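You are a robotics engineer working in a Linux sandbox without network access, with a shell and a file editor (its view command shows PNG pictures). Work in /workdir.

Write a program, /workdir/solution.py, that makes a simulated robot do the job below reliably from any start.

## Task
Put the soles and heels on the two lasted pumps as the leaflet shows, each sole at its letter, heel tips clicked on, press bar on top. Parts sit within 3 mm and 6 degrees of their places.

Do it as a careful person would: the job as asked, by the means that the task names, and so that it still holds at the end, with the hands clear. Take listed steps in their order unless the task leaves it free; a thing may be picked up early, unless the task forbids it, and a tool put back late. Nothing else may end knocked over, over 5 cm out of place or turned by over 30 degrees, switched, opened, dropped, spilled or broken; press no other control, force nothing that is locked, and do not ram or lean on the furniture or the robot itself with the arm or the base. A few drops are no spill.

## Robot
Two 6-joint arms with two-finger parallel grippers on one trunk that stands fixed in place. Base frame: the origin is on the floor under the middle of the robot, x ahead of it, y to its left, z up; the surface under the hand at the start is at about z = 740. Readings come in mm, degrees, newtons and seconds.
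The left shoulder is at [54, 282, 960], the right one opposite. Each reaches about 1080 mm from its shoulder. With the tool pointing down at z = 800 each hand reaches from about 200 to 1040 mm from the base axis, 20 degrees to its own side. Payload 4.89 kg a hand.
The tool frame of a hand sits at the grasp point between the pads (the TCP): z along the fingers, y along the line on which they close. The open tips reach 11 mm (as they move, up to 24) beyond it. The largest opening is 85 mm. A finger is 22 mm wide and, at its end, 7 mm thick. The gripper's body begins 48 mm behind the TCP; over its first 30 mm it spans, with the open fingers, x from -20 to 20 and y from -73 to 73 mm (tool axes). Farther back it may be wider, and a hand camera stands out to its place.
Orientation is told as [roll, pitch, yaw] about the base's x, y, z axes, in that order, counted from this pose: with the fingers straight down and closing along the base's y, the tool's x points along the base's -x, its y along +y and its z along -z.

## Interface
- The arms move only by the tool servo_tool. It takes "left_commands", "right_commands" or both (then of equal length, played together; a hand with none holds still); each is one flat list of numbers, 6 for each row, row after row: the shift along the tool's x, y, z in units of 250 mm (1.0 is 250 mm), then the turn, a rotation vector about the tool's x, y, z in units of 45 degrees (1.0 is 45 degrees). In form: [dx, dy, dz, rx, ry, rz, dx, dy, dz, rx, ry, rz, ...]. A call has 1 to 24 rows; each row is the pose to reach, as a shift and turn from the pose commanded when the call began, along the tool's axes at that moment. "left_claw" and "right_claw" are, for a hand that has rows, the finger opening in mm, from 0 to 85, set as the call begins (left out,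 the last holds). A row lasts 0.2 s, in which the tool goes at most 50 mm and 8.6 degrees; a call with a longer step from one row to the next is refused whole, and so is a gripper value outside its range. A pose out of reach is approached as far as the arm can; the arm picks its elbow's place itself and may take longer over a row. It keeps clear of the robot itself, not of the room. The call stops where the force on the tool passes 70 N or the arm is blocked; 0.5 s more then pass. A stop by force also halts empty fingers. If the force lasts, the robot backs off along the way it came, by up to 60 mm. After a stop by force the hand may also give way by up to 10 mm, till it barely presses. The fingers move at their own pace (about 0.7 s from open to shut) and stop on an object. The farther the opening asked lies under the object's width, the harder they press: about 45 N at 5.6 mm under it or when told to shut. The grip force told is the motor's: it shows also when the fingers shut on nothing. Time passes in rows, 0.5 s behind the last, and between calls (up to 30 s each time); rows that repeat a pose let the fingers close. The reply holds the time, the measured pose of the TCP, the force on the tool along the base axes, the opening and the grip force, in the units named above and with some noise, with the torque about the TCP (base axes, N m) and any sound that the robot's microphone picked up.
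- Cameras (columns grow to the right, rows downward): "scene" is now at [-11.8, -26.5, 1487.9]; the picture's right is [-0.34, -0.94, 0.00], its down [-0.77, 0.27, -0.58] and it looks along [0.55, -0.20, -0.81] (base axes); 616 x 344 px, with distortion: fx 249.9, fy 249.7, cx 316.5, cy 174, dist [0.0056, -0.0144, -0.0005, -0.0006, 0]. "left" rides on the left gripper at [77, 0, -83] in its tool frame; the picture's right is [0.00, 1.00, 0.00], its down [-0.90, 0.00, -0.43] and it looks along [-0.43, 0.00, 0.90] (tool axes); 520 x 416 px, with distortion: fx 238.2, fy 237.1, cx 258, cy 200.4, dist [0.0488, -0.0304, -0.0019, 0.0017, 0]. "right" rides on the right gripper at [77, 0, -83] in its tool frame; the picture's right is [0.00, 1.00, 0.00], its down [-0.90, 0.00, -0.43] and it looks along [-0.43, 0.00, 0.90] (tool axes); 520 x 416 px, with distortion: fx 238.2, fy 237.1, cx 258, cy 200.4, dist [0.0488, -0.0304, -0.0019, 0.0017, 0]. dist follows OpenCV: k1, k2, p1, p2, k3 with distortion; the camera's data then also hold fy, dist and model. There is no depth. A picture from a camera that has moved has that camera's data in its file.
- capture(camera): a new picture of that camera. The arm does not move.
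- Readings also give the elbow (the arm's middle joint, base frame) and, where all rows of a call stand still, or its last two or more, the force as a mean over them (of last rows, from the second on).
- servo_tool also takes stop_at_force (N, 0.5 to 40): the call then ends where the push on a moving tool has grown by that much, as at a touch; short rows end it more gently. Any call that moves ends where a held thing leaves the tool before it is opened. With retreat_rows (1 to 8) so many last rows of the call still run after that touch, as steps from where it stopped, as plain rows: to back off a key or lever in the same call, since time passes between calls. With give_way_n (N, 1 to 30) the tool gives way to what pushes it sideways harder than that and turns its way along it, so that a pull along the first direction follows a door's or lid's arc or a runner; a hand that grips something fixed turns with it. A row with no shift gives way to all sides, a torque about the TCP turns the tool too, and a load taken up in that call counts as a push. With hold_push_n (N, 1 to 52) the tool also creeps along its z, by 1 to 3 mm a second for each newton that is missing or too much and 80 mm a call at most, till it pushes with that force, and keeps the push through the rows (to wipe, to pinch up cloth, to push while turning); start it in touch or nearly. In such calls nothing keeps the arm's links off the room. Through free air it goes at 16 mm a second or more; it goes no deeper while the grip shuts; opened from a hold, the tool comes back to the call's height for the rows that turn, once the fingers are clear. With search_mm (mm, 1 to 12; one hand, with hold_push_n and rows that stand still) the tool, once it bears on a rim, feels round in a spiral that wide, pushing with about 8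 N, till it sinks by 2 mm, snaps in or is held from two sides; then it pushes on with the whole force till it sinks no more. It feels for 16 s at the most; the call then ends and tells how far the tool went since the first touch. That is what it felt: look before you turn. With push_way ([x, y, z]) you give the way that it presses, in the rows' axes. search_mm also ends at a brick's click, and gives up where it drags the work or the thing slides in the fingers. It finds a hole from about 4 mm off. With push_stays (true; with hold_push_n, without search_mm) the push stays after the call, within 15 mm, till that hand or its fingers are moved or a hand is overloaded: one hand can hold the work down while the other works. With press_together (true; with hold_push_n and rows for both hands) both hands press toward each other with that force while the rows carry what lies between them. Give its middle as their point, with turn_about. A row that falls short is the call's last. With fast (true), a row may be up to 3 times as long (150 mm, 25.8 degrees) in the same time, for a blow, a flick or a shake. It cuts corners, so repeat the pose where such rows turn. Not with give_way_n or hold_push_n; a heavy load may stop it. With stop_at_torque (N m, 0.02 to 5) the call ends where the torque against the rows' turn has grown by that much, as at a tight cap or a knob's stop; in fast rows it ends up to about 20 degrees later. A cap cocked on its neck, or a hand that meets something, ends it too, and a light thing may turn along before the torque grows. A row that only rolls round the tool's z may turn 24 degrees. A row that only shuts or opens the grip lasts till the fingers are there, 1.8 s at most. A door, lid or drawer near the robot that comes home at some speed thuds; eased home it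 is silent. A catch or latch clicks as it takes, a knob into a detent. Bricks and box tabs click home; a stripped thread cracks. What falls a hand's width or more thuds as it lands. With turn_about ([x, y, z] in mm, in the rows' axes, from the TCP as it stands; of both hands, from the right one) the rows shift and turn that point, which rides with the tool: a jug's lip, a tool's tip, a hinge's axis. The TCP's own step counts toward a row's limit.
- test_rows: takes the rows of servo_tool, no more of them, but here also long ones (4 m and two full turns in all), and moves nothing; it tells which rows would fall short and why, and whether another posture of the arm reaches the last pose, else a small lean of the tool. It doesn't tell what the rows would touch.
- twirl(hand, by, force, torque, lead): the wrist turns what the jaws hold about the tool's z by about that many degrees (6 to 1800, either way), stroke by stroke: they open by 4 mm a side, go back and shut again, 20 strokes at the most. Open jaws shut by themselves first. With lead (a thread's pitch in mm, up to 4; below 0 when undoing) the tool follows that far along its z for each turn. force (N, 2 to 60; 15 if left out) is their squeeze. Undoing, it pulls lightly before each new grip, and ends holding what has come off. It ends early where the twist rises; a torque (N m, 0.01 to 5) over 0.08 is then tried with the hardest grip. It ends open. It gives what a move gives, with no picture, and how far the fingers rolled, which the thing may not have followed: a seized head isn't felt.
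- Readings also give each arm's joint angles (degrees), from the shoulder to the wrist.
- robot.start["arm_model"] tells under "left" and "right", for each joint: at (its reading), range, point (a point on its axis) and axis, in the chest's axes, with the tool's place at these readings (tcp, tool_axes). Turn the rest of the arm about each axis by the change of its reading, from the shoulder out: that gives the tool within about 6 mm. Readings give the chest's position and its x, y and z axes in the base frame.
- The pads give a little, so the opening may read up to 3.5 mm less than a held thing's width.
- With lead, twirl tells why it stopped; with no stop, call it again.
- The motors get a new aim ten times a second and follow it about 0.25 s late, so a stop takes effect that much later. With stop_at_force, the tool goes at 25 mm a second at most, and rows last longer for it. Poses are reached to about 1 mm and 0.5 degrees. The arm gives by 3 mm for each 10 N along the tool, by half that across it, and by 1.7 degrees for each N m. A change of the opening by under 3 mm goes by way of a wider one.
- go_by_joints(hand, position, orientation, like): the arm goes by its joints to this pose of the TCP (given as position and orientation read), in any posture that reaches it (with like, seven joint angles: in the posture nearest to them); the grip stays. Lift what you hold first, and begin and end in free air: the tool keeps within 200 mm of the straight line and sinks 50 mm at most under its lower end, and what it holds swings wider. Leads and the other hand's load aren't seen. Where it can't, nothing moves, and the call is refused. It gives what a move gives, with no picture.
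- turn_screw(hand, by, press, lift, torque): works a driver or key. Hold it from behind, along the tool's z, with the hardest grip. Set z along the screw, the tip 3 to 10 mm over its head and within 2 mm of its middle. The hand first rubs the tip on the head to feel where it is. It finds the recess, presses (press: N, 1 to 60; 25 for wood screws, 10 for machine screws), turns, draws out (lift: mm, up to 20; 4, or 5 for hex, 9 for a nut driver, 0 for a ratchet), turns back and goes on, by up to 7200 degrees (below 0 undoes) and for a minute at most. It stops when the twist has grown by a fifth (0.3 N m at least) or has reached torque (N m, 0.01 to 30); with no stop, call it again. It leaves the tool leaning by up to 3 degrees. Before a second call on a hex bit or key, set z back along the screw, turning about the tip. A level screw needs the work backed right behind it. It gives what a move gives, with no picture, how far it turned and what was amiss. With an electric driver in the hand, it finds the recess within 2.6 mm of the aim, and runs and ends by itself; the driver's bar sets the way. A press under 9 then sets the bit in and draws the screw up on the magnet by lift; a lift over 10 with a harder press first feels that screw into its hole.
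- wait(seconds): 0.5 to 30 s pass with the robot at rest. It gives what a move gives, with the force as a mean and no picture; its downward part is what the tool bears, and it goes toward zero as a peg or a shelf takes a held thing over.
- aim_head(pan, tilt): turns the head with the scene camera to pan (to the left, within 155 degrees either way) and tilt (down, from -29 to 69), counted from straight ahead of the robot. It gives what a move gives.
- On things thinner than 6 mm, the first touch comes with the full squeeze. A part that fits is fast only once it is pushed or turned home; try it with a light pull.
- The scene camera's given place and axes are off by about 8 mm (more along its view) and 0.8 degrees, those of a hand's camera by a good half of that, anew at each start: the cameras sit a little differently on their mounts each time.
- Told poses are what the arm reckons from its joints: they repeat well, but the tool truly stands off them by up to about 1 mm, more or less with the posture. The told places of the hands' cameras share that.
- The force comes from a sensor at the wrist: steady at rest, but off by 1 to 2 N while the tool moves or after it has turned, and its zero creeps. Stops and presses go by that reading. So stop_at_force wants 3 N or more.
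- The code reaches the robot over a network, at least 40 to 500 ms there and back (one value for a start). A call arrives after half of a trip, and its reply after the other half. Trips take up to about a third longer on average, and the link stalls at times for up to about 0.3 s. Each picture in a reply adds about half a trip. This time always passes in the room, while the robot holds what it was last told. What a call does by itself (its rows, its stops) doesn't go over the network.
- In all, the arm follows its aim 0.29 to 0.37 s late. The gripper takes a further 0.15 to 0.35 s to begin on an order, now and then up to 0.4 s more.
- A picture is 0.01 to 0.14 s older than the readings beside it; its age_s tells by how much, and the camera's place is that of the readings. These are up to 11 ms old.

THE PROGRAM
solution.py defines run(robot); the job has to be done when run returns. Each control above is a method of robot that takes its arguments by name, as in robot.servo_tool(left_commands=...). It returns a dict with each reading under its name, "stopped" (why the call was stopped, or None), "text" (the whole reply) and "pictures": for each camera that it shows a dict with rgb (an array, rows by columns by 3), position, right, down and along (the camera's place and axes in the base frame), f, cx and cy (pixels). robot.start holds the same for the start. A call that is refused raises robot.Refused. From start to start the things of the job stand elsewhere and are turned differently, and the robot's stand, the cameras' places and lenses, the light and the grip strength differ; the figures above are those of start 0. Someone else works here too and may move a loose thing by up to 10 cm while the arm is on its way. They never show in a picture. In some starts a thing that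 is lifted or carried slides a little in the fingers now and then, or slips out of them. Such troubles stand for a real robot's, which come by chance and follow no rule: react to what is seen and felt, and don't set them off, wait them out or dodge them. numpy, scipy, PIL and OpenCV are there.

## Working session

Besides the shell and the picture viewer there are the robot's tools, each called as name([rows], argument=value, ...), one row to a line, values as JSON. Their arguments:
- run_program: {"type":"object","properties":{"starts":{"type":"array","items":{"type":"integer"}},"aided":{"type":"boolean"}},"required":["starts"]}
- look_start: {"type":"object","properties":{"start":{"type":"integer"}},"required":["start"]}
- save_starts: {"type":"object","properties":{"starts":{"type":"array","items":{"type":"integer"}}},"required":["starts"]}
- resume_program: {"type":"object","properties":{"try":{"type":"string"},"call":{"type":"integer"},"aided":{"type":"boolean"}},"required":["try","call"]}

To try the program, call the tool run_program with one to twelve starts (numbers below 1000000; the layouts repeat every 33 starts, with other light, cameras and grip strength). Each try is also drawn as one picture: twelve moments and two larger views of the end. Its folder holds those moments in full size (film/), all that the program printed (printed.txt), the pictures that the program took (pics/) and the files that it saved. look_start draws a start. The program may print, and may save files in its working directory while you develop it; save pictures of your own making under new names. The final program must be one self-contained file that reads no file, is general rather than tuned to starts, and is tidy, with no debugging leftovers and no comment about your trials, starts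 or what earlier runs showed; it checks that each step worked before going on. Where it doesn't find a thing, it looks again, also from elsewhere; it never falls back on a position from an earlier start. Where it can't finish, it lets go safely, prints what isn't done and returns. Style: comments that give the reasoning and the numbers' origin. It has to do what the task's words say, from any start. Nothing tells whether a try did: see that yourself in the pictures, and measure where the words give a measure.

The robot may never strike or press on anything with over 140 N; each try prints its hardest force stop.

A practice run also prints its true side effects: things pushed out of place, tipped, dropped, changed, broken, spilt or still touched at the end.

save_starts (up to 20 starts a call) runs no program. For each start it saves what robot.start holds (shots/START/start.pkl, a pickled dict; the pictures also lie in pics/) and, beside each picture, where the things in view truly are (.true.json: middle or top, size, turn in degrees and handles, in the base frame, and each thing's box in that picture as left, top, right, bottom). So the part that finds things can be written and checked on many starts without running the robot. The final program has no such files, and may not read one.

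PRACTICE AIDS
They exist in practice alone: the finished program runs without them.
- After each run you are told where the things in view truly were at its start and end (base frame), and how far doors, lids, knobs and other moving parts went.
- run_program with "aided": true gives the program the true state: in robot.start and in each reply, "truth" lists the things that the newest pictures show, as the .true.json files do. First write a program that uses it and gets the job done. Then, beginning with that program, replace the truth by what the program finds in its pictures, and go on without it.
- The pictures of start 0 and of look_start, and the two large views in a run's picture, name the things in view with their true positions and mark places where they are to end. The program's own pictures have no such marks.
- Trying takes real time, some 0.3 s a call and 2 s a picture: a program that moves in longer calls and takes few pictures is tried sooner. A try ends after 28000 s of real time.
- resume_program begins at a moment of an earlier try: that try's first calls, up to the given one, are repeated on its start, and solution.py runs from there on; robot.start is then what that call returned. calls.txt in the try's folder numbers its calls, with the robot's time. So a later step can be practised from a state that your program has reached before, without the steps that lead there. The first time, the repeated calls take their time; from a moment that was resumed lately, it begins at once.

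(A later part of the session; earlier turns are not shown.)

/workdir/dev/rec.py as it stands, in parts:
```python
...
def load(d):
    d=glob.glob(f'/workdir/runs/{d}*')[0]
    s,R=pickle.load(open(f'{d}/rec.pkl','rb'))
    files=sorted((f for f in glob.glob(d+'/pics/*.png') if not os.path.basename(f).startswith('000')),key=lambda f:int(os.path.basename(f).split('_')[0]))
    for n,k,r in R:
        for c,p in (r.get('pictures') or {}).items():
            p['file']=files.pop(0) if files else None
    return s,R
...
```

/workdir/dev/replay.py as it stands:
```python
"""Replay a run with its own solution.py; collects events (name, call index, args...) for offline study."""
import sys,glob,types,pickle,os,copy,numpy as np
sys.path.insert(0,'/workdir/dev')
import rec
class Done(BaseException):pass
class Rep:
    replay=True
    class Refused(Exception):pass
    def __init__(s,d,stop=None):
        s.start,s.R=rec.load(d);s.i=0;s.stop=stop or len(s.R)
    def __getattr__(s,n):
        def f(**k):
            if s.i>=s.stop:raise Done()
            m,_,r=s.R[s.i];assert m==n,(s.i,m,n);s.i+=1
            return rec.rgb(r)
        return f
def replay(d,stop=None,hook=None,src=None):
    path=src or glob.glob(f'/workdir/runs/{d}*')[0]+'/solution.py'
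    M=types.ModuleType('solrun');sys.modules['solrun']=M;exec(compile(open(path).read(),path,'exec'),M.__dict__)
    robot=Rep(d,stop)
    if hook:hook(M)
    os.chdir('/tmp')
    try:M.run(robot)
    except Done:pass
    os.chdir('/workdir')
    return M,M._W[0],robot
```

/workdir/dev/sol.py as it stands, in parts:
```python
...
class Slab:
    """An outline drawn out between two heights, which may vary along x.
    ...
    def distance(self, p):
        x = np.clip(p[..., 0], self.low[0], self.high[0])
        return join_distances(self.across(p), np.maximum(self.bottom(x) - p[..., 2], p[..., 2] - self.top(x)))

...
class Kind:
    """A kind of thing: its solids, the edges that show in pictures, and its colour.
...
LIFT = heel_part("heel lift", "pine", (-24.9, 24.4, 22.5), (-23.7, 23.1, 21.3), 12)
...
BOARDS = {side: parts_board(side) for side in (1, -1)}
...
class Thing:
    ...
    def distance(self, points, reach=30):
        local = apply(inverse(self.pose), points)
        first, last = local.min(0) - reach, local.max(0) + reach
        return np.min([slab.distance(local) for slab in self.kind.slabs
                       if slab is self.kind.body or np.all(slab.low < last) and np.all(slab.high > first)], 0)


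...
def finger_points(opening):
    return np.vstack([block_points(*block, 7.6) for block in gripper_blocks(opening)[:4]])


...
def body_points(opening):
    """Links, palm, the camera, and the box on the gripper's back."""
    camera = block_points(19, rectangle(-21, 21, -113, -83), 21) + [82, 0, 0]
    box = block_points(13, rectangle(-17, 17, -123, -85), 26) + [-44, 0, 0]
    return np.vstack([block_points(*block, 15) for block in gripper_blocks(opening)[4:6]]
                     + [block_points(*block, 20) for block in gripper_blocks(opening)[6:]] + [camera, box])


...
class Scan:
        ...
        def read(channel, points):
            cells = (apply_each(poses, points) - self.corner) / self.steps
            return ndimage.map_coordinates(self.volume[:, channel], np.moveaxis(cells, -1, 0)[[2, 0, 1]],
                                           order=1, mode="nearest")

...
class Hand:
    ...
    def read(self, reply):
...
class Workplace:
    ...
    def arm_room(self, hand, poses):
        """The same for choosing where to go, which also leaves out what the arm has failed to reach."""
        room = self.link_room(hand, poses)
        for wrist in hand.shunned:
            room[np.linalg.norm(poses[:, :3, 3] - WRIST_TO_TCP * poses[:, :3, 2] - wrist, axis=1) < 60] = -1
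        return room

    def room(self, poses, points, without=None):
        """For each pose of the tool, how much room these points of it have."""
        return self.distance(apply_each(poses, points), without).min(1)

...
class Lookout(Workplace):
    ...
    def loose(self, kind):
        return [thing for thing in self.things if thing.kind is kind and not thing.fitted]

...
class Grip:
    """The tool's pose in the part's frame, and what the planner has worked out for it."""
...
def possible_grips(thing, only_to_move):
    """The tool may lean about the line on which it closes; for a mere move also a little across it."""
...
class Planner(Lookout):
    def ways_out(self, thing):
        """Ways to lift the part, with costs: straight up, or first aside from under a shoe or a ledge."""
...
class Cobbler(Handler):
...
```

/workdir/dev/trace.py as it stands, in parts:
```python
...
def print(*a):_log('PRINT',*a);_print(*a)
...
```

run_program(starts=[100,103,104,105,107,108,109,110,112,114,115,116], aided=true)

```text
start 100: the program ran to its end; ended at 602 s after 314 calls; force stops 0; side effects: none; picture: runs/020_start100/film.png
truly, at the start (base frame, mm): steel shank middle [511.0, 149.0, 758.0], turned 178.0 degrees; cork filler middle [688.0, 64.0, 755.0], turned -90.0 degrees; left outsole middle [638.0, -13.0, 774.0], turned -90.0 degrees; grip pad middle [766.0, 65.0, 756.0], turned -90.0 degrees; heel block middle [337.0, 21.0, 748.0], turned -96.0 degrees; heel trim middle [595.0, 141.0, 756.0], turned -90.0 degrees; heel lift middle [560.0, 227.0, 746.0], turned -180.0 degrees; steel shank middle [462.0, -511.0, 752.0], turned 169.0 degrees; cork filler middle [694.0, -545.0, 755.0], turned -92.0 degrees; right outsole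 middle [661.0, -405.0, 752.0], turned -83.0 degrees; grip pad middle [772.0, -548.0, 756.0], turned -92.0 degrees; heel block middle [525.0, -645.0, 754.0], turned 74.0 degrees; heel trim middle [599.0, -620.0, 756.0], turned -92.0 degrees; heel lift middle [875.0, -593.0, 746.0], turned 164.0 degrees; press bar middle [404.0, -105.0, 758.0], turned 90.0 degrees; heel tip middle [763.0, 143.0, 758.0], turned -90.0 degrees
truly, at the end (base frame, mm): steel shank middle [637.0, -163.0, 850.0], turned -89.0 degrees; cork filler middle [751.0, -157.0, 869.0], turned -89.0 degrees; left outsole middle [638.0, -13.0, 774.0], turned -90.0 degrees; grip pad middle [766.0, 65.0, 756.0], turned -90.0 degrees; heel block middle [337.0, 21.0, 748.0], turned -96.0 degrees; heel trim middle [595.0, 141.0, 756.0], turned -90.0 degrees; heel lift middle [560.0, 227.0, 746.0], turned -180.0 degrees; steel shank middle [637.0, -276.0, 850.0], turned -90.0 degrees; cork filler middle [694.0, -545.0, 755.0], turned -92.0 degrees; right outsole middle [661.0, -405.0, 752.0], turned -83.0 degrees; grip pad middle [772.0, -548.0, 756.0], turned -92.0 degrees; heel block middle [525.0, -645.0, 754.0], turned 74.0 degrees; heel trim middle [599.0, -620.0, 756.0], turned -92.0 degrees; heel lift middle [875.0, -593.0, 746.0], turned 164.0 degrees; press bar middle [404.0, -105.0, 758.0], turned 90.0 degrees; heel tip middle [763.0, 143.0, 758.0], turned -90.0 degrees
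cork filler on pump L: it doesn't sit right, and has to come off again
cork filler on pump L: the fingers can't get at the cork filler
cork filler on pump L: the fingers can't get at the cork filler
cork filler on pump L: the fingers can't get at the cork filler
cork filler on pump L: the fingers can't get at the cork filler
cork filler on pump L: the fingers can't get at the cork filler
cork filler on pump L: the fingers can't get at the cork filler
cork filler on pump L: the fingers can't get at the cork filler
cork filler on pump L: the fingers can't get at the cork filler
cork filler on pump L: the fingers can't get at the cork filler
cork filler on pump L: the fingers can't get at the cork filler
cork filler on pump L: the fingers can't get at the cork filler
Stopped: no success with the cork filler on pump L. Not done: cork filler on pump L, cork filler on pump R, left outsole on pump L, right outsole on pump R, grip pad on pump L, grip pad on pump R, heel block on pump L, heel block on pump R, heel trim on pump L, heel trim on pump R, heel lift on pump L, heel lift on pump R, heel tip on pump L, heel tip on pump R, press bar.

start 103: the program ran to its end; ended at 1550 s after 728 calls; force stops 0; side effects: none; picture: runs/020_start103/film.png
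truly, at the start (base frame, mm): steel shank middle [384.0, -190.0, 752.0], turned 170.0 degrees; cork filler middle [695.0, 89.0, 755.0], turned -91.0 degrees; left outsole middle [643.0, 13.0, 774.0], turned -91.0 degrees; grip pad middle [773.0, 88.0, 756.0], turned -91.0 degrees; heel block middle [383.0, -17.0, 748.0], turned 42.0 degrees; heel trim middle [604.0, 168.0, 756.0], turned -91.0 degrees; heel lift middle [914.0, 129.0, 746.0], turned 1.0 degrees; steel shank middle [457.0, -512.0, 752.0], turned 1.0 degrees; cork filler middle [708.0, -510.0, 755.0], turned -92.0 degrees; right outsole middle [660.0, -431.0, 774.0], turned -92.0 degrees; grip pad middle [786.0, -513.0, 756.0], turned -92.0 degrees; heel block middle [532.0, -613.0, 754.0], turned 134.0 degrees; heel trim middle [613.0, -585.0, 756.0], turned -92.0 degrees; heel lift middle [706.0, -624.0, 752.0], turned 79.0 degrees; press bar middle [477.0, -225.0, 758.0], turned -93.0 degrees; heel tip middle [772.0, 166.0, 758.0], turned -91.0 degrees
truly, at the end (base frame, mm): left outsole middle [682.0, -157.0, 855.0], turned -90.0 degrees; grip pad middle [751.0, -157.0, 876.0], turned -89.0 degrees; heel block middle [586.0, -165.0, 846.0], turned -90.0 degrees; heel trim middle [586.0, -165.0, 856.0], turned -90.0 degrees; heel lift middle [587.0, -164.0, 864.0], turned -90.0 degrees; right outsole middle [682.0, -283.0, 855.0], turned -90.0 degrees; grip pad middle [750.0, -283.0, 876.0], turned -90.0 degrees; heel block middle [587.0, -276.0, 846.0], turned -90.0 degrees; heel trim middle [587.0, -276.0, 856.0], turned -90.0 degrees; heel lift middle [587.0, -277.0, 864.0], turned -90.0 degrees; press bar middle [751.0, -220.0, 897.0], turned 90.0 degrees; heel tip middle [587.0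, -164.0, 874.0], turned -89.0 degrees; heel tip middle [587.0, -276.0, 874.0], turned -90.0 degrees; black polish tin middle [513.0, 385.0, 751.0], turned -90.0 degrees
heel block on pump R: the heel block slipped out
heel lift on pump L: the heel lift slipped out
heel lift on pump R: the heel lift slipped out
All parts are on.

start 104: the program ran to its end; ended at 746 s after 432 calls; force stops 0; side effects: none; picture: runs/020_start104/film.png
truly, at the start (base frame, mm): steel shank middle [510.0, -49.0, 753.0], turned -117.0 degrees; cork filler middle [786.0, -27.0, 755.0], turned -88.0 degrees; left outsole middle [737.0, -105.0, 774.0], turned -88.0 degrees; grip pad middle [864.0, -25.0, 756.0], turned -88.0 degrees; heel block middle [414.0, 57.0, 748.0], turned -169.0 degrees; heel trim middle [692.0, 49.0, 756.0], turned -88.0 degrees; heel lift middle [674.0, -19.0, 752.0], turned -21.0 degrees; steel shank middle [527.0, -712.0, 752.0], turned 78.0 degrees; cork filler middle [757.0, -606.0, 755.0], turned -77.0 degrees; right outsole middle [690.0, -543.0, 774.0], turned -77.0 degrees; grip pad middle [833.0, -588.0, 756.0], turned -77.0 degrees; heel block middle [768.0, -710.0, 754.0], turned 62.0 degrees; heel trim middle [685.0, -703.0, 756.0], turned -77.0 degrees; heel lift middle [467.0, -615.0, 746.0], turned 73.0 degrees; press bar middle [393.0, -353.0, 758.0], turned -45.0 degrees; heel tip middle [860.0, 53.0, 758.0], turned -88.0 degrees
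truly, at the end (base frame, mm): steel shank middle [637.0, -264.0, 850.0], turned -90.0 degrees; cork filler middle [750.0, -257.0, 869.0], turned -88.0 degrees; left outsole middle [737.0, -105.0, 774.0], turned -88.0 degrees; grip pad middle [864.0, -25.0, 756.0], turned -88.0 degrees; heel block middle [414.0, 57.0, 748.0], turned -169.0 degrees; heel trim middle [692.0, 49.0, 756.0], turned -88.0 degrees; heel lift middle [674.0, -19.0, 752.0], turned -21.0 degrees; steel shank middle [637.0, -376.0, 850.0], turned -90.0 degrees; cork filler middle [751.0, -383.0, 871.0], turned -92.0 degrees; right outsole middle [690.0, -543.0, 774.0], turned -77.0 degrees; grip pad middle [833.0, -588.0, 756.0], turned -77.0 degrees; heel block middle [768.0, -710.0, 754.0], turned 62.0 degrees; heel trim middle [685.0, -703.0, 756.0], turned -77.0 degrees; heel lift middle [467.0, -615.0, 746.0], turned 73.0 degrees; press bar middle [393.0, -353.0, 758.0], turned -45.0 degrees; heel tip middle [860.0, 53.0, 758.0], turned -88.0 degrees
cork filler on pump R: it doesn't sit right, and has to come off again
cork filler on pump R: the fingers can't get at the cork filler
cork filler on pump R: the fingers can't get at the cork filler
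cork filler on pump R: the fingers can't get at the cork filler
cork filler on pump R: the fingers can't get at the cork filler
cork filler on pump R: the fingers can't get at the cork filler
cork filler on pump R: the fingers can't get at the cork filler
cork filler on pump R: the fingers can't get at the cork filler
cork filler on pump R: the fingers can't get at the cork filler
cork filler on pump R: the fingers can't get at the cork filler
cork filler on pump R: the fingers can't get at the cork filler
cork filler on pump R: the fingers can't get at the cork filler
Stopped: no success with the cork filler on pump R. Not done: cork filler on pump R, left outsole on pump L, right outsole on pump R, grip pad on pump L, grip pad on pump R, heel block on pump L, heel block on pump R, heel trim on pump L, heel trim on pump R, heel lift on pump L, heel lift on pump R, heel tip on pump L, heel tip on pump R, press bar.

start 105: the program ran to its end; ended at 1383 s after 785 calls; force stops 0; side effects: none; picture: runs/020_start105/film.png
truly, at the start (base frame, mm): steel shank middle [692.0, 169.0, 753.0], turned -124.0 degrees; cork filler middle [683.0, 12.0, 755.0], turned -90.0 degrees; left outsole middle [632.0, -65.0, 774.0], turned -90.0 degrees; grip pad middle [761.0, 13.0, 756.0], turned -90.0 degrees; heel block middle [473.0, 134.0, 753.0], turned 14.0 degrees; heel trim middle [590.0, 90.0, 756.0], turned -90.0 degrees; heel lift middle [560.0, 171.0, 746.0], turned -174.0 degrees; steel shank middle [497.0, -406.0, 754.0], turned 1.0 degrees; cork filler middle [693.0, -559.0, 755.0], turned -90.0 degrees; right outsole middle [642.0, -482.0, 774.0], turned -90.0 degrees; grip pad middle [771.0, -559.0, 756.0], turned -90.0 degrees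; heel block middle [402.0, -429.0, 748.0], turned 33.0 degrees; heel trim middle [601.0, -637.0, 756.0], turned -90.0 degrees; heel lift middle [608.0, -702.0, 746.0], turned 87.0 degrees; press bar middle [410.0, -222.0, 758.0], turned 84.0 degrees; heel tip middle [758.0, 91.0, 758.0], turned -90.0 degrees
truly, at the end (base frame, mm): left outsole middle [682.0, -207.0, 855.0], turned -90.0 degrees; grip pad middle [750.0, -208.0, 876.0], turned -90.0 degrees; heel block middle [587.0, -214.0, 846.0], turned -90.0 degrees; heel trim middle [587.0, -214.0, 856.0], turned -90.0 degrees; heel lift middle [587.0, -214.0, 864.0], turned -90.0 degrees; steel shank middle [637.0, -326.0, 850.0], turned -90.0 degrees; right outsole middle [682.0, -332.0, 855.0], turned -90.0 degrees; grip pad middle [750.0, -332.0, 876.0], turned -91.0 degrees; heel block middle [587.0, -326.0, 846.0], turned -90.0 degrees; heel trim middle [587.0, -326.0, 856.0], turned -90.0 degrees; heel lift middle [586.0, -326.0, 864.0], turned -90.0 degrees; press bar middle [750.0, -271.0, 897.0], turned -90.0 degrees; heel tip middle [587.0, -214.0, 874.0], turned -89.0 degrees; heel tip middle [587.0, -326.0, 874.0], turned -90.0 degrees
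steel shank on pump L: the right hand did not get there: stopped in row 1 (right hand): the held thing left the tool; the commanded pose is now the measured one
All parts are on.

start 107: the program ran to its end; ended at 1643 s after 774 calls; force stops 0; side effects: none; picture: runs/020_start107/film.png
truly, at the start (base frame, mm): steel shank middle [559.0, 47.0, 756.0], turned -111.0 degrees; cork filler middle [779.0, 8.0, 755.0], turned -93.0 degrees; left outsole middle [724.0, -66.0, 774.0], turned -93.0 degrees; grip pad middle [857.0, 4.0, 756.0], turned -93.0 degrees; heel block middle [794.0, 106.0, 754.0], turned -86.0 degrees; heel trim middle [691.0, 91.0, 756.0], turned -93.0 degrees; heel lift middle [907.0, -66.0, 749.0], turned 5.0 degrees; steel shank middle [446.0, -644.0, 753.0], turned -107.0 degrees; cork filler middle [704.0, -613.0, 755.0], turned -86.0 degrees; right outsole middle [648.0, -540.0, 774.0], turned -86.0 degrees; grip pad middle [782.0, -608.0, 756.0], turned -86.0 degrees; heel block middle [386.0, -520.0, 748.0], turned -82.0 degrees; heel trim middle [617.0, -697.0, 756.0], turned -86.0 degrees; heel lift middle [714.0, -736.0, 751.0], turned 104.0 degrees; press bar middle [365.0, -307.0, 758.0], turned -35.0 degrees; heel tip middle [859.0, 82.0, 758.0], turned -93.0 degrees
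truly, at the end (base frame, mm): left outsole middle [682.0, -257.0, 855.0], turned -90.0 degrees; grip pad middle [750.0, -257.0, 876.0], turned -88.0 degrees; heel block middle [586.0, -263.0, 846.0], turned -90.0 degrees; heel trim middle [587.0, -264.0, 856.0], turned -90.0 degrees; heel lift middle [587.0, -263.0, 864.0], turned -90.0 degrees; right outsole middle [682.0, -383.0, 855.0], turned -90.0 degrees; grip pad middle [750.0, -382.0, 876.0], turned -90.0 degrees; heel block middle [586.0, -376.0, 846.0], turned -90.0 degrees; heel trim middle [587.0, -376.0, 856.0], turned -90.0 degrees; heel lift middle [587.0, -375.0, 864.0], turned -90.0 degrees; press bar middle [751.0, -320.0, 897.0], turned 90.0 degrees; heel tip middle [587.0, -264.0, 874.0], turned -91.0 degrees; heel tip middle [587.0, -376.0, 874.0], turned -90.0 degrees
cork filler on pump L: the fingers did not close on the cork filler as they should
All parts are on.

start 108: the program ran to its end; ended at 686 s after 405 calls; force stops 0; side effects: none; picture: runs/020_start108/film.png
truly, at the start (base frame, mm): steel shank middle [458.0, 166.0, 753.0], turned -160.0 degrees; cork filler middle [692.0, 65.0, 755.0], turned -89.0 degrees; left outsole middle [587.0, 43.0, 763.0], turned -10.0 degrees; grip pad middle [770.0, 66.0, 756.0], turned -89.0 degrees; heel block middle [408.0, -199.0, 748.0], turned 130.0 degrees; heel trim middle [599.0, 142.0, 756.0], turned -89.0 degrees; heel lift middle [816.0, 247.0, 746.0], turned 97.0 degrees; steel shank middle [530.0, -658.0, 752.0], turned -101.0 degrees; cork filler middle [693.0, -509.0, 755.0], turned -90.0 degrees; right outsole middle [583.0, -428.0, 773.0], turned -81.0 degrees; grip pad middle [771.0,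 -509.0, 756.0], turned -90.0 degrees; heel block middle [409.0, -564.0, 748.0], turned -170.0 degrees; heel trim middle [601.0, -587.0, 756.0], turned -90.0 degrees; heel lift middle [521.0, -559.0, 752.0], turned -43.0 degrees; press bar middle [481.0, -220.0, 758.0], turned -90.0 degrees; heel tip middle [767.0, 144.0, 758.0], turned -89.0 degrees
truly, at the end (base frame, mm): steel shank middle [637.0, -164.0, 850.0], turned -90.0 degrees; cork filler middle [751.0, -158.0, 869.0], turned -91.0 degrees; left outsole middle [587.0, 43.0, 763.0], turned -10.0 degrees; grip pad middle [770.0, 66.0, 756.0], turned -89.0 degrees; heel block middle [408.0, -199.0, 748.0], turned 130.0 degrees; heel trim middle [599.0, 142.0, 756.0], turned -89.0 degrees; heel lift middle [816.0, 247.0, 746.0], turned 97.0 degrees; steel shank middle [637.0, -276.0, 850.0], turned -90.0 degrees; cork filler middle [750.0, -283.0, 869.0], turned -93.0 degrees; right outsole middle [583.0, -428.0, 773.0], turned -81.0 degrees; grip pad middle [771.0, -509.0, 756.0], turned -90.0 degrees; heel block middle [409.0, -564.0, 748.0], turned -170.0 degrees; heel trim middle [601.0, -587.0, 756.0], turned -90.0 degrees; heel lift middle [521.0, -559.0, 752.0], turned -43.0 degrees; press bar middle [481.0, -220.0, 758.0], turned -90.0 degrees; heel tip middle [767.0, 144.0, 758.0], turned -89.0 degrees
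cork filler on pump R: it doesn't sit right, and has to come off again
cork filler on pump R: the fingers can't get at the cork filler
cork filler on pump R: the fingers can't get at the cork filler
cork filler on pump R: the fingers can't get at the cork filler
cork filler on pump R: the fingers can't get at the cork filler
cork filler on pump R: the fingers can't get at the cork filler
cork filler on pump R: the fingers can't get at the cork filler
cork filler on pump R: the fingers can't get at the cork filler
cork filler on pump R: the fingers can't get at the cork filler
cork filler on pump R: the fingers can't get at the cork filler
cork filler on pump R: the fingers can't get at the cork filler
cork filler on pump R: the fingers can't get at the cork filler
Stopped: no success with the cork filler on pump R. Not done: cork filler on pump R, left outsole on pump L, right outsole on pump R, grip pad on pump L, grip pad on pump R, heel block on pump L, heel block on pump R, heel trim on pump L, heel trim on pump R, heel lift on pump L, heel lift on pump R, heel tip on pump L, heel tip on pump R, press bar.

start 109: the program ran to its end; ended at 728 s after 425 calls; force stops 0; side effects: none; picture: runs/020_start109/film.png
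truly, at the start (base frame, mm): steel shank middle [706.0, 115.0, 758.0], turned -74.0 degrees; cork filler middle [766.0, 95.0, 755.0], turned -88.0 degrees; left outsole middle [718.0, 16.0, 774.0], turned -88.0 degrees; grip pad middle [844.0, 99.0, 756.0], turned -88.0 degrees; heel block middle [543.0, 100.0, 752.0], turned -2.0 degrees; heel trim middle [670.0, 169.0, 756.0], turned -88.0 degrees; heel lift middle [353.0, 89.0, 746.0], turned 43.0 degrees; steel shank middle [612.0, -658.0, 752.0], turned 76.0 degrees; cork filler middle [697.0, -503.0, 755.0], turned -89.0 degrees; right outsole middle [645.0, -427.0, 774.0], turned -89.0 degrees; grip pad middle [775.0, -502.0, 756.0], turned -89.0 degrees; heel block middle [328.0, -362.0, 748.0], turned -82.0 degrees; heel trim middle [606.0, -583.0, 756.0], turned -89.0 degrees; heel lift middle [327.0, -473.0, 746.0], turned -61.0 degrees; press bar middle [462.0, -215.0, 758.0], turned -84.0 degrees; heel tip middle [838.0, 176.0, 758.0], turned -88.0 degrees
truly, at the end (base frame, mm): left outsole middle [682.0, -157.0, 855.0], turned -90.0 degrees; grip pad middle [750.0, -152.0, 878.0], turned -91.0 degrees; heel block middle [543.0, 100.0, 752.0], turned -2.0 degrees; heel trim middle [670.0, 169.0, 756.0], turned -88.0 degrees; heel lift middle [353.0, 89.0, 746.0], turned 43.0 degrees; right outsole middle [682.0, -282.0, 856.0], turned -90.0 degrees; grip pad middle [775.0, -502.0, 756.0], turned -89.0 degrees; heel block middle [328.0, -362.0, 748.0], turned -82.0 degrees; heel trim middle [606.0, -583.0, 756.0], turned -89.0 degrees; heel lift middle [327.0, -473.0, 746.0], turned -61.0 degrees; press bar middle [462.0, -215.0, 758.0], turned -84.0 degrees; heel tip middle [838.0, 176.0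, 758.0], turned -88.0 degrees; heel tip middle [774.0, -580.0, 758.0], turned -89.0 degrees; black polish tin middle [513.0, 385.0, 751.0], turned -90.0 degrees
steel shank on pump R: the fingers did not close on the steel shank as they should
grip pad on pump L: the left hand did not get there: it fell short
grip pad on pump L: the left hand did not get there: it fell short
grip pad on pump L: the left hand did not get there: it fell short
grip pad on pump L: the left hand did not get there: it fell short
grip pad on pump L: the left hand did not get there: it fell short
grip pad on pump L: the left hand did not get there: it fell short
grip pad on pump L: the left hand did not get there: it fell short
grip pad on pump L: the left hand did not get there: it fell short
grip pad on pump L: the left hand did not get there: it fell short
grip pad on pump L: the left hand did not get there: it fell short
grip pad on pump L: the left hand did not get there: it fell short
grip pad on pump L: the left hand did not get there: it fell short
Stopped: no success with the grip pad on pump L. Not done: grip pad on pump L, grip pad on pump R, heel block on pump L, heel block on pump R, heel trim on pump L, heel trim on pump R, heel lift on pump L, heel lift on pump R, heel tip on pump L, heel tip on pump R, press bar.

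start 110: the program ran to its end; ended at 1240 s after 619 calls; force stops 0; side effects: none; picture: runs/020_start110/film.png
truly, at the start (base frame, mm): steel shank middle [698.0, 133.0, 758.0], turned -3.0 degrees; cork filler middle [693.0, 67.0, 755.0], turned -85.0 degrees; left outsole middle [642.0, -8.0, 774.0], turned -90.0 degrees; grip pad middle [771.0, 69.0, 756.0], turned -90.0 degrees; heel block middle [325.0, 88.0, 748.0], turned -85.0 degrees; heel trim middle [601.0, 147.0, 756.0], turned -90.0 degrees; heel lift middle [945.0, 74.0, 746.0], turned 60.0 degrees; steel shank middle [389.0, -416.0, 752.0], turned 10.0 degrees; cork filler middle [666.0, -533.0, 755.0], turned -93.0 degrees; right outsole middle [619.0, -453.0, 774.0], turned -93.0 degrees; grip pad middle [744.0, -537.0, 756.0], turned -93.0 degrees; heel block middle [443.0, -592.0, 753.0], turned 25.0 degrees; heel trim middle [569.0, -606.0, 756.0], turned -93.0 degrees; heel lift middle [881.0, -472.0, 746.0], turned 65.0 degrees; press bar middle [480.0, -227.0, 758.0], turned -95.0 degrees; heel tip middle [769.0, 147.0, 758.0], turned -90.0 degrees
truly, at the end (base frame, mm): left outsole middle [681.0, -157.0, 855.0], turned -90.0 degrees; grip pad middle [750.0, -158.0, 876.0], turned -90.0 degrees; heel block middle [587.0, -163.0, 846.0], turned -90.0 degrees; heel trim middle [587.0, -163.0, 856.0], turned -90.0 degrees; heel lift middle [587.0, -164.0, 864.0], turned -90.0 degrees; right outsole middle [682.0, -282.0, 855.0], turned -90.0 degrees; grip pad middle [751.0, -282.0, 876.0], turned -90.0 degrees; heel block middle [586.0, -276.0, 846.0], turned -90.0 degrees; heel trim middle [587.0, -276.0, 856.0], turned -91.0 degrees; heel lift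 middle [881.0, -472.0, 746.0], turned 65.0 degrees; press bar middle [480.0, -227.0, 758.0], turned -95.0 degrees; heel tip middle [769.0, 147.0, 758.0], turned -90.0 degrees; heel tip middle [737.0, -615.0, 758.0], turned -93.0 degrees; black polish tin middle [513.0, 385.0, 751.0], turned -90.0 degrees
heel lift on pump R: the fingers can't get at the heel lift
heel lift on pump R: the fingers can't get at the heel lift
heel lift on pump R: the fingers can't get at the heel lift
heel lift on pump R: the fingers can't get at the heel lift
heel lift on pump R: the fingers can't get at the heel lift
heel lift on pump R: the fingers can't get at the heel lift
heel lift on pump R: the fingers can't get at the heel lift
heel lift on pump R: the fingers can't get at the heel lift
heel lift on pump R: the fingers can't get at the heel lift
heel lift on pump R: the fingers can't get at the heel lift
heel lift on pump R: the fingers can't get at the heel lift
heel lift on pump R: the fingers can't get at the heel lift
Stopped: no success with the heel lift on pump R. Not done: heel lift on pump R, heel tip on pump L, heel tip on pump R, press bar.

start 112: the program ran to its end; ended at 693 s after 389 calls; force stops 8, the hardest at 89 N; side effects: none; picture: runs/020_start112/film.png
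truly, at the start (base frame, mm): steel shank middle [723.0, 117.0, 758.0], turned -90.0 degrees; cork filler middle [746.0, 84.0, 755.0], turned -100.0 degrees; left outsole middle [683.0, 17.0, 774.0], turned -100.0 degrees; grip pad middle [823.0, 71.0, 756.0], turned -100.0 degrees; heel block middle [350.0, -40.0, 748.0], turned -23.0 degrees; heel trim middle [668.0, 177.0, 756.0], turned -100.0 degrees; heel lift middle [452.0, 101.0, 746.0], turned 152.0 degrees; steel shank middle [586.0, -525.0, 758.0], turned -28.0 degrees; cork filler middle [693.0, -509.0, 755.0], turned -90.0 degrees; right outsole middle [645.0, -358.0, 755.0], turned -97.0 degrees; grip pad middle [771.0, -509.0, 756.0], turned -90.0 degrees; heel trim middle [601.0, -587.0, 756.0], turned -90.0 degrees; heel lift middle [494.0, -556.0, 752.0], turned 72.0 degrees; press bar middle [439.0, -235.0, 758.0], turned -89.0 degrees; heel tip middle [833.0, 148.0, 758.0], turned -100.0 degrees; heel tip middle [769.0, -587.0, 758.0], turned -90.0 degrees
truly, at the end (base frame, mm): left outsole middle [682.0, -157.0, 856.0], turned -90.0 degrees; grip pad middle [751.0, -158.0, 877.0], turned -90.0 degrees; heel block middle [350.0, -40.0, 748.0], turned -23.0 degrees; heel trim middle [667.0, 177.0, 756.0], turned -100.0 degrees; heel lift middle [452.0, 101.0, 746.0], turned 152.0 degrees; right outsole middle [682.0, -282.0, 856.0], turned -90.0 degrees; grip pad middle [771.0, -509.0, 756.0], turned -90.0 degrees; heel block middle [405.0, -606.0, 748.0], turned -10.0 degrees; heel trim middle [601.0, -587.0, 756.0], turned -90.0 degrees; heel lift middle [494.0, -556.0, 752.0], turned 72.0 degrees; press bar middle [439.0, -235.0, 758.0], turned -89.0 degrees; heel tip middle [833.0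, 149.0, 758.0], turned -100.0 degrees; heel tip middle [769.0, -587.0, 758.0], turned -90.0 degrees; black polish tin middle [513.0, 385.0, 751.0], turned -90.0 degrees
cork filler on pump L: the fingers did not close on the cork filler as they should
grip pad on pump L: the left hand did not get there: stopped in row 7 (left hand): the force on the tool passed its limit at 88 N (the readings are from after the stop); the commanded pose is now the measured one
grip pad on pump L: the left hand did not get there: stopped in row 3 (left hand): the force on the tool passed its limit at 78 N (the readings are from after the stop); the commanded pose is now the measured one
grip pad on pump L: the left hand did not get there: it fell short
grip pad on pump L: the left hand did not get there: it fell short
grip pad on pump L: the left hand did not get there: it fell short
grip pad on pump L: the left hand did not get there: stopped in row 6 (left hand): the force on the tool passed its limit at 76 N (the readings are from after the stop); the commanded pose is now the measured one
grip pad on pump L: the left hand did not get there: stopped in row 5 (left hand): the force on the tool passed its limit at 83 N (the readings are from after the stop); the commanded pose is now the measured one
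grip pad on pump L: the left hand did not get there: it fell short
grip pad on pump L: the left hand did not get there: stopped in row 2 (left hand): the force on the tool passed its limit at 82 N (the readings are from after the stop); the commanded pose is now the measured one
grip pad on pump L: the left hand did not get there: stopped in row 6 (left hand): the force on the tool passed its limit at 83 N (the readings are from after the stop); the commanded pose is now the measured one
grip pad on pump L: the left hand did not get there: stopped in row 6 (left hand): the force on the tool passed its limit at 88 N (the readings are from after the stop); the commanded pose is now the measured one
grip pad on pump L: the left hand did not get there: stopped in row 7 (left hand): the force on the tool passed its limit at 89 N (the readings are from after the stop); the commanded pose is now the measured one
Stopped: no success with the grip pad on pump L. Not done: grip pad on pump L, grip pad on pump R, heel block on pump L, heel block on pump R, heel trim on pump L, heel trim on pump R, heel lift on pump L, heel lift on pump R, heel tip on pump L, heel tip on pump R, press bar.

start 114: the program ran to its end; ended at 1121 s after 586 calls; force stops 0; side effects: none; picture: runs/020_start114/film.png
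truly, at the start (base frame, mm): steel shank middle [411.0, 156.0, 752.0], turned -138.0 degrees; cork filler middle [679.0, 65.0, 755.0], turned -88.0 degrees; left outsole middle [630.0, -14.0, 774.0], turned -88.0 degrees; grip pad middle [756.0, 68.0, 756.0], turned -88.0 degrees; heel block middle [556.0, 230.0, 748.0], turned 92.0 degrees; heel trim middle [583.0, 139.0, 756.0], turned -88.0 degrees; heel lift middle [655.0, 176.0, 752.0], turned -52.0 degrees; steel shank middle [563.0, -564.0, 758.0], turned 178.0 degrees; cork filler middle [693.0, -509.0, 755.0], turned -90.0 degrees; right outsole middle [642.0, -432.0, 774.0], turned -90.0 degrees; grip pad middle [771.0, -509.0, 756.0], turned -90.0 degrees; heel block middle [379.0, -464.0, 748.0], turned 98.0 degrees; heel trim middle [601.0, -587.0, 756.0], turned -90.0 degrees; heel lift middle [911.0, -622.0, 746.0], turned 43.0 degrees; press bar middle [351.0, -202.0, 758.0], turned -121.0 degrees; heel tip middle [751.0, 146.0, 758.0], turned -88.0 degrees
truly, at the end (base frame, mm): steel shank middle [637.0, -164.0, 850.0], turned -90.0 degrees; left outsole middle [682.0, -158.0, 855.0], turned -90.0 degrees; grip pad middle [751.0, -159.0, 876.0], turned -91.0 degrees; heel block middle [587.0, -163.0, 846.0], turned -90.0 degrees; heel trim middle [587.0, -164.0, 856.0], turned -90.0 degrees; heel lift middle [587.0, -164.0, 864.0], turned -90.0 degrees; right outsole middle [682.0, -283.0, 855.0], turned -90.0 degrees; grip pad middle [751.0, -283.0, 876.0], turned -91.0 degrees; heel block middle [587.0, -276.0, 846.0], turned -90.0 degrees; heel lift middle [587.0, -276.0, 864.0], turned -90.0 degrees; press bar middle [751.0, -220.0, 897.0], turned -90.0 degrees; heel tip middle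 [587.0, -164.0, 874.0], turned -88.0 degrees; heel tip middle [587.0, -276.0, 874.0], turned -91.0 degrees; black polish tin middle [513.0, 385.0, 751.0], turned -90.0 degrees
All parts are on.

start 115: the program ran to its end; ended at 618 s after 315 calls; force stops 0; side effects: none; picture: runs/020_start115/film.png
truly, at the start (base frame, mm): steel shank middle [699.0, 26.0, 758.0], turned -105.0 degrees; cork filler middle [744.0, -26.0, 755.0], turned -103.0 degrees; left outsole middle [741.0, -168.0, 755.0], turned -71.0 degrees; grip pad middle [820.0, -44.0, 756.0], turned -103.0 degrees; heel block middle [460.0, 74.0, 748.0], turned -126.0 degrees; heel trim middle [672.0, 71.0, 756.0], turned -103.0 degrees; heel lift middle [434.0, -64.0, 746.0], turned -14.0 degrees; steel shank middle [514.0, -624.0, 753.0], turned -118.0 degrees; cork filler middle [760.0, -625.0, 755.0], turned -98.0 degrees; right outsole middle [720.0, -541.0, 774.0], turned -98.0 degrees; grip pad middle [838.0, -635.0, 756.0], turned -98.0 degrees; heel block middle [354.0, -725.0, 748.0], turned 163.0 degrees; heel trim middle [658.0, -689.0, 756.0], turned -98.0 degrees; heel lift middle [760.0, -731.0, 752.0], turned 176.0 degrees; press bar middle [413.0, -328.0, 758.0], turned 74.0 degrees; heel tip middle [836.0, 33.0, 758.0], turned -103.0 degrees
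truly, at the end (base frame, mm): steel shank middle [637.0, -264.0, 850.0], turned -90.0 degrees; cork filler middle [750.0, -258.0, 871.0], turned -94.0 degrees; left outsole middle [741.0, -168.0, 755.0], turned -71.0 degrees; grip pad middle [820.0, -44.0, 756.0], turned -103.0 degrees; heel block middle [460.0, 74.0, 748.0], turned -126.0 degrees; heel trim middle [672.0, 71.0, 756.0], turned -103.0 degrees; heel lift middle [434.0, -64.0, 746.0], turned -14.0 degrees; steel shank middle [637.0, -376.0, 850.0], turned -89.0 degrees; cork filler middle [760.0, -625.0, 755.0], turned -98.0 degrees; right outsole middle [720.0, -541.0, 774.0], turned -98.0 degrees; grip pad middle [838.0, -635.0, 756.0], turned -98.0 degrees; heel block middle [354.0, -725.0, 748.0], turned 163.0 degrees; heel trim middle [658.0, -689.0, 756.0], turned -98.0 degrees; heel lift middle [760.0, -731.0, 752.0], turned 176.0 degrees; press bar middle [413.0, -328.0, 758.0], turned 74.0 degrees; heel tip middle [836.0, 33.0, 758.0], turned -103.0 degrees
cork filler on pump L: it doesn't sit right, and has to come off again
cork filler on pump L: the fingers can't get at the cork filler
cork filler on pump L: the fingers can't get at the cork filler
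cork filler on pump L: the fingers can't get at the cork filler
cork filler on pump L: the fingers can't get at the cork filler
cork filler on pump L: the fingers can't get at the cork filler
cork filler on pump L: the fingers can't get at the cork filler
cork filler on pump L: the fingers can't get at the cork filler
cork filler on pump L: the fingers can't get at the cork filler
cork filler on pump L: the fingers can't get at the cork filler
cork filler on pump L: the fingers can't get at the cork filler
cork filler on pump L: the fingers can't get at the cork filler
Stopped: no success with the cork filler on pump L. Not done: cork filler on pump L, cork filler on pump R, left outsole on pump L, right outsole on pump R, grip pad on pump L, grip pad on pump R, heel block on pump L, heel block on pump R, heel trim on pump L, heel trim on pump R, heel lift on pump L, heel lift on pump R, heel tip on pump L, heel tip on pump R, press bar.

start 116: the program ran to its end; ended at 849 s after 432 calls; force stops 0; side effects: none; picture: runs/020_start116/film.png
truly, at the start (base frame, mm): steel shank middle [424.0, 43.0, 752.0], turned -176.0 degrees; cork filler middle [777.0, 114.0, 755.0], turned -89.0 degrees; left outsole middle [728.0, 36.0, 774.0], turned -89.0 degrees; grip pad middle [855.0, 115.0, 756.0], turned -89.0 degrees; heel block middle [307.0, 86.0, 748.0], turned -16.0 degrees; heel trim middle [683.0, 190.0, 756.0], turned -89.0 degrees; heel lift middle [480.0, 192.0, 746.0], turned 78.0 degrees; steel shank middle [628.0, -590.0, 758.0], turned 147.0 degrees; cork filler middle [653.0, -543.0, 758.0], turned -90.0 degrees; right outsole middle [606.0, -460.0, 774.0], turned -93.0 degrees; grip pad middle [731.0, -543.0, 756.0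], turned -93.0 degrees; heel block middle [430.0, -626.0, 753.0], turned 15.0 degrees; heel trim middle [558.0, -613.0, 756.0], turned -93.0 degrees; heel lift middle [773.0, -448.0, 751.0], turned 84.0 degrees; press bar middle [385.0, -170.0, 758.0], turned 65.0 degrees; heel tip middle [851.0, 193.0, 758.0], turned -89.0 degrees
truly, at the end (base frame, mm): left outsole middle [682.0, -157.0, 855.0], turned -90.0 degrees; grip pad middle [752.0, -159.0, 878.0], turned -95.0 degrees; heel block middle [307.0, 86.0, 748.0], turned -16.0 degrees; heel trim middle [683.0, 190.0, 756.0], turned -89.0 degrees; heel lift middle [480.0, 192.0, 746.0], turned 78.0 degrees; right outsole middle [682.0, -283.0, 855.0], turned -90.0 degrees; grip pad middle [731.0, -543.0, 756.0], turned -93.0 degrees; heel block middle [430.0, -626.0, 753.0], turned 15.0 degrees; heel trim middle [558.0, -613.0, 756.0], turned -93.0 degrees; heel lift middle [773.0, -448.0, 751.0], turned 84.0 degrees; press bar middle [385.0, -170.0, 758.0], turned 65.0 degrees; heel tip middle [851.0, 193.0, 758.0], turned -89.0 degrees; heel tip middle [726.0, -621.0, 758.0], turned -93.0 degrees; black polish tin middle [513.0, 385.0, 751.0], turned -90.0 degrees; parts board middle [604.0, -533.0, 765.0], turned -93.0 degrees
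grip pad on pump L: the left hand did not get there: it fell short
grip pad on pump L: the left hand did not get there: it fell short
grip pad on pump L: the left hand did not get there: it fell short
grip pad on pump L: the left hand did not get there: it fell short
grip pad on pump L: the left hand did not get there: it fell short
grip pad on pump L: the left hand did not get there: it fell short
grip pad on pump L: the left hand did not get there: it fell short
grip pad on pump L: the left hand did not get there: it fell short
grip pad on pump L: the left hand did not get there: it fell short
grip pad on pump L: the left hand did not get there: it fell short
grip pad on pump L: the left hand did not get there: it fell short
grip pad on pump L: the left hand did not get there: it fell short
Stopped: no success with the grip pad on pump L. Not done: grip pad on pump L, grip pad on pump R, heel block on pump L, heel block on pump R, heel trim on pump L, heel trim on pump R, heel lift on pump L, heel lift on pump R, heel tip on pump L, heel tip on pump R, press bar.
```

```bash
cd /workdir; cat > dev/x6.py <<'E'
import glob,re,sys
for kind in ('shank','cork','pad'):
  print(kind)
  for d in sorted(glob.glob('/workdir/runs/'+sys.argv[1]+'*')):
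    L=open(d+'/log.txt').read().split('\n');step='';out=[];t=[];h=''
    for l in L:
        w=l.split()
        if len(w)<2:continue
        if w[1]=='STEP':
            step=l
            if kind in l:out.append('|')
        if kind not in step:continue
        if w[1]=='pick':h=w[2]
        if 'touch' in l:t.append(w[-1])
        if w[1]=='SQUARE_UP':out.append('SQ')
        if w[1]=='gauge':
            m=re.search(r'true\((\S+) (\S+) (\S+)\)y(\S+) t(\S+)',l)
            out.append(f"{h}{float(t[-2]):.1f}:{float(w[2]):.1f}"+(f"[{float(m.group(3)):.0f},t{m.group(5)}]" if m else ''))
    if out:print('  ',d[-3:],' '.join(out))
E
python3 dev/x6.py 020
```

```text
shank
   100 | r-1.5:-0.9[0,t0] | r-1.7:-0.9[0,t0]
   103 | r-1.5:-1.3[0,t0] | r-1.0:-1.1[0,t0]
   104 | r-1.6:-0.9[0,t0] | r-1.5:-1.1[0,t0]
   105 | r0.5:-0.9[1,t0] | r0.2:-1.2[1,t0]
   107 | r-1.9:-0.7[0,t0] | r-1.4:-1.2[0,t0]
   108 | r-1.1:-1.3[0,t0] | r-0.9:-1.1[0,t0]
   109 | r-1.5:-1.3[-1,t0] | r-1.2:-1.4[-1,t0]
   110 | l-2.1:-1.2[0,t0] | r-0.9:-0.8[0,t0]
   112 | l-1.1:-1.3[-0,t0] | r-1.7:-1.2[-0,t0]
   114 | r-1.7:-0.9[-0,t0] | r-1.8:-1.0[-0,t0]
   115 | r-1.1:-1.1[-0,t0] | r-1.0:-1.2[-0,t0]
   116 | r-0.9:-1.4[0,t0] | r-1.0:-1.3[0,t0]
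cork
   100 | r-0.4:2.2[3,t5] SQ r-0.4:2.2[3,t5] SQ r-0.5:1.6[2,t4] SQ
   103 | r-0.1:1.3[2,t5] SQ r0.0:-0.4[0,t0] | r-0.1:-0.3[0,t0]
   104 | r-0.8:1.6[2,t4] SQ r-0.6:1.0[2,t4] SQ r-0.7:-0.6[-0,t0] | r-0.6:1.1[3,t6] SQ r-0.8:1.4[2,t4] SQ r-0.9:1.8[2,t4] SQ
   105 | r1.2:-0.7[1,t0] | r0.8:1.0[3,t5] SQ r0.9:-0.6[1,t0]
   107 | r-0.4:2.4[3,t6] SQ r-0.4:-0.4[0,t0] | r-0.3:2.4[3,t6] SQ r-0.2:-0.6[0,t0]
   108 | r-0.3:1.5[2,t5] SQ r-0.4:-0.4[0,t0] | r-0.3:2.1[3,t5] SQ r-0.3:1.7[2,t4] SQ r-0.3:1.3[2,t4] SQ
   109 | r-0.5:-0.6[-1,t0] | r-0.2:2.0[1,t4] SQ r-0.3:-0.4[-1,t0]
   110 | r0.3:-1.0[-0,t0] | r0.1:1.8[2,t4] SQ r0.2:-0.6[0,t0]
   112 | r-0.5:-0.2[-0,t0] | r-0.4:1.4[2,t4] SQ r-0.5:-0.4[-0,t0]
   114 | r-0.5:-0.7[-1,t0] | r-0.7:-0.4[-1,t0]
   115 | r-0.3:1.4[1,t4] SQ r-0.2:1.3[1,t4] SQ r-0.3:1.4[1,t4] SQ
   116 | r0.2:1.2[2,t4] SQ r0.2:-0.6[0,t0] | r0.1:1.7[2,t4] SQ r0.1:-0.5[0,t0]
pad
   103 | r-0.5:0.4[0,t0] | r0.0:1.8[2,t4] SQ r0.0:-0.2[0,t0]
   105 | r1.1:1.7[3,t4] SQ r0.8:0.2[1,t0] | r0.8:1.6[3,t3] SQ r0.8:1.5[3,t3] SQ r1.0:-0.3[1,t0]
   107 | r-0.5:1.3[2,t3] SQ r-0.5:-0.2[0,t0] | r-0.5:1.2[2,t3] SQ r-0.3:-0.1[0,t0]
   109 |
   110 | r-0.1:-0.4[-0,t0] | r0.1:1.4[2,t3] SQ r-0.2:0.1[0,t0]
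   112 |
   114 | r-0.9:0.1[-1,t0] | r-0.7:-0.0[-1,t0]
   116 |
```

```bash
cd /workdir && for r in 109 112 116; do awk '/STEP grip pad on pump L/,0' runs/020_start$r/log.txt | tr -s ' ' | grep -v play | cut -c1-130 | sed -n '3p;7,8p'; done; cat > dev/x7.py <<'E'
import sys;sys.path.insert(0,'dev')
from rec import *
s,R=load(sys.argv[1]);h=sys.argv[4]
for i in range(int(sys.argv[2]),int(sys.argv[3])):
    n,k,r=R[i]
    if h+'_commands' in k:print(i+1,len(k[h+'_commands'])//6,*[np.round(r[h+'_'+x]).astype(int).tolist() for x in('position','orientation','joint angles','wrist_force')],(r['stopped'] or '')[:70],[l[:200] for l in r['text'].split('\n') if not l.startswith(('left_','right_','chest','head','truth','t:','stopped'))])
E
python3 dev/x7.py 020_start112 366 375 left
```

```text
334 pick l c2.0 tip(-0.0 -4.3 2.5) z(-0.00 -0.17 -0.98) x(-0.0 1.0 -0.2) w46/62 drop 1.0 out(0 0 8)
346 STRESS
355 inspect (-0.4 3.1 -1.8)(1.6 -0.7 -1.4) 0.85 true(-0.6 4.8 1.0)y-1 t4
323 close l grip pad 0.93(822 71 756)h-10 t1 true(0.0 -0.4 0.5)y-0 t0
336 sight 0.75/1 (-0.0 0.0 0.1)(0.2 -0.1 0.4) true(-0.0 0.3 1.2)y0 t1
345 inspect (-0.3 -0.7 -0.8)(-0.0 -0.3 -0.6) 0.88 true(1.2 -0.7 0.7)y-0 t0
342 pick l c3.1 tip(-0.0 -4.3 2.5) z(-0.00 -0.17 -0.98) x(-0.0 -1.0 0.2) w46/62 drop 2.0 out(0 0 8)
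363 inspect (1.7 -1.1 1.2)(-3.1 -2.2 -4.7) 0.88 true(2.0 -1.5 2.1)y-5 t3
364 PRINT grip pad on pump L: the left hand did not get there: it fell short
367 5 [752, -98, 923] [-3, 12, 59] [24, 55, 0, 42, 99, 78, 84] [-2, 3, 0] stopped in row 5 (left hand): the force on the tool passed its limit a ["left joints allow a turn about the tool's z of: [260.0, -90.0]", 'stops so far: 4, the hardest at 88 N']
368 2 [751, -99, 923] [-4, 8, 59] [26, 54, 0, 43, 101, 81, 85] [-38, 38, -32]  ["left joints allow a turn about the tool's z of: [260.0, -90.0]", 'stops so far: 4, the hardest at 88 N']
369 3 [752, -100, 928] [-4, 6, 59] [26, 55, 0, 42, 100, 84, 86] [4, 2, 1] stopped in row 2 (left hand): the force on the tool passed its limit a ["left joints allow a turn about the tool's z of: [260.0, -90.0]", 'stops so far: 5, the hardest at 88 N']
370 3 [752, -123, 950] [-10, -3, 59] [30, 53, 0, 43, 106, 93, 89] [0, 0, -1]  ["left joints allow a turn about the tool's z of: [260.0, -80.0]", 'stops so far: 5, the hardest at 88 N']
371 1 [752, -123, 950] [-10, -3, 59] [30, 53, 0, 43, 106, 93, 89] [0, 0, 0]  ["left joints allow a turn about the tool's z of: [260.0, -80.0]", 'stops so far: 5, the hardest at 88 N']
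373 8 [758, -86, 922] [11, 31, 94] [18, 52, 0, 51, 105, 57, 109] [0, -2, 0]  ["left joints allow a turn about the tool's z of: [280.0, -60.0]", 'stops so far: 5, the hardest at 88 N']
375 13 [752, -100, 926] [0, 20, 58] [22, 58, 0, 36, 91, 70, 80] [-3, 4, 1] stopped in row 6 (left hand): the force on the tool passed its limit a ["left joints allow a turn about the tool's z of: [250.0, -90.0]", 'stops so far: 6, the hardest at 88 N']
```

```bash
cd /workdir && awk '/STEP heel lift on pump R/,0' runs/020_start110/log.txt | tr -s ' ' | cut -c1-130 | head -4; cat > dev/state.py <<'E'
"""state(run, call): the Workplace of a run at that call, rebuilt with the current sources (cached)."""
from replay import *
def state(d,n):
    fn=f'/workdir/dev/st_{d}_{n}.pkl'
    if not os.path.exists(fn):
        def hook(M):
            M._print=lambda *a:None
            if hasattr(M,'_lower'):M.Cobbler.lower=M._lower
        M,W,rb=replay(d,n,hook)
        th=[(t.kind.name,t.pose,t.fitted,t.kind.guises.index(t.guise),(t.kind.body.outline,t.kind.body.high[2]) if t.kind.name=='clutter' else [s for s,b in M.BOARDS.items() if b is t.kind]) for t in W.things]
        pickle.dump((W.jig_pose,th,[(h.mount_error,h.offset,h.greens,h.pose,h.opening,h.grip and (h.grip.kind.name,h.grip.tool,h.grip.width,h.grip.goal)) for h in W.hands]),open(fn,'wb'))
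    import sol
    jig,th,H=pickle.load(open(fn,'rb'));W=sol.Cobbler(Rep(d));W.jig_pose=jig
    K={k.name:k for k in [*sol.STOCK,sol.PLATE]}
    for name,pose,fitted,g,x in th:
        k=sol.Kind('clutter',None,[sol.Slab(x[0],0,x[1])],spacing=20) if name=='clutter' else sol.BOARDS[x[0]] if name=='parts board' else K[name].guises[g]
        t=sol.Thing(k,pose);t.fitted=fitted;W.things.append(t)
    for h,v in zip(W.hands,H):
        h.mount_error,h.offset,h.greens,h.pose,h.opening,g=v
        if g:h.grip=sol.Grip(K[g[0]],g[1],g[2],5,0);h.grip.goal=g[3];h.grip.hand=h
    return W
E
n=$(awk '/STEP heel lift on pump R/,0' runs/020_start110/log.txt | grep -m1 PRINT | cut -d' ' -f1); echo $n; cat > dev/x2.py <<E
import sys;sys.path.insert(0,'dev')
from state import *
from sol import *
W=state('020_start110',$n)
t=W.loose(LIFT)[0];print(t.centre)
print([(x.kind.name,x.low.round(),x.high.round()) for x in W.things if x.distance(t.centre[None],200)[0]<110])
print([(round(c,1),w[1].round()) for c,w in W.ways_out(t)])
for mv in (False,True):
  G=possible_grips(t,mv);P=t.pose@np.array([g.tool for g in G]);h=W.hands[0]
  a=W.arm_room(h,P);b=np.array([W.room(p[None],body_points(g.width),t)[0] for p,g in zip(P,G)]);f=np.array([W.room(p[None],finger_points(g.width+6),t)[0] for p,g in zip(P,G)])
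  ok=(a>0)&(b>3)&(f>0.3);print(len(G),(a>0).sum(),(b>3).sum(),(f>.3).sum(),ok.sum())
  for i in np.flatnonzero(ok)[:40:8]:print(P[i][:3,2].round(2),a[i].round(),b[i].round(),f[i].round(1),round(G[i].cost,1))
E
OMP_NUM_THREADS=1 timeout 550 python3 dev/x2.py 2>&1 | tail -22
```

```text
566 STEP heel lift on pump R 68
572 close r heel lift 0.96(880 -472 747)h155 t1 true(0.7 0.1 -1.2)y0 t0
572 PRINT heel lift on pump R: the fingers can't get at the heel lift
576 close r heel lift 0.98(881 -472 746)h155 t0 true(0.2 -0.1 0.3)y0 t0
572
[ 880.27529713 -472.09887846  747.16249437]
[('parts board', array([ 448., -656.,  739.]), array([ 784., -396.,  789.])), ('heel lift', array([ 848., -503.,  741.]), array([ 912., -441.,  753.]))]
[(0.0, array([0., 0., 8.])), (0.0, array([ 0.,  0., 18.])), (0.7, array([20.,  0.,  8.])), (0.7, array([20.,  0., 18.])), (0.7, array([19.,  8.,  8.])), (0.7, array([19.,  8., 18.])), (0.7, array([14., 14.,  8.])), (0.7, array([14., 14., 18.])), (0.7, array([ 8., 19.,  8.])), (0.7, array([ 8., 19., 18.])), (0.7, array([ 0., 20.,  8.])), (0.7, array([ 0., 20., 18.]))]
312 0 30 312 0
2184 102 183 314 0
```

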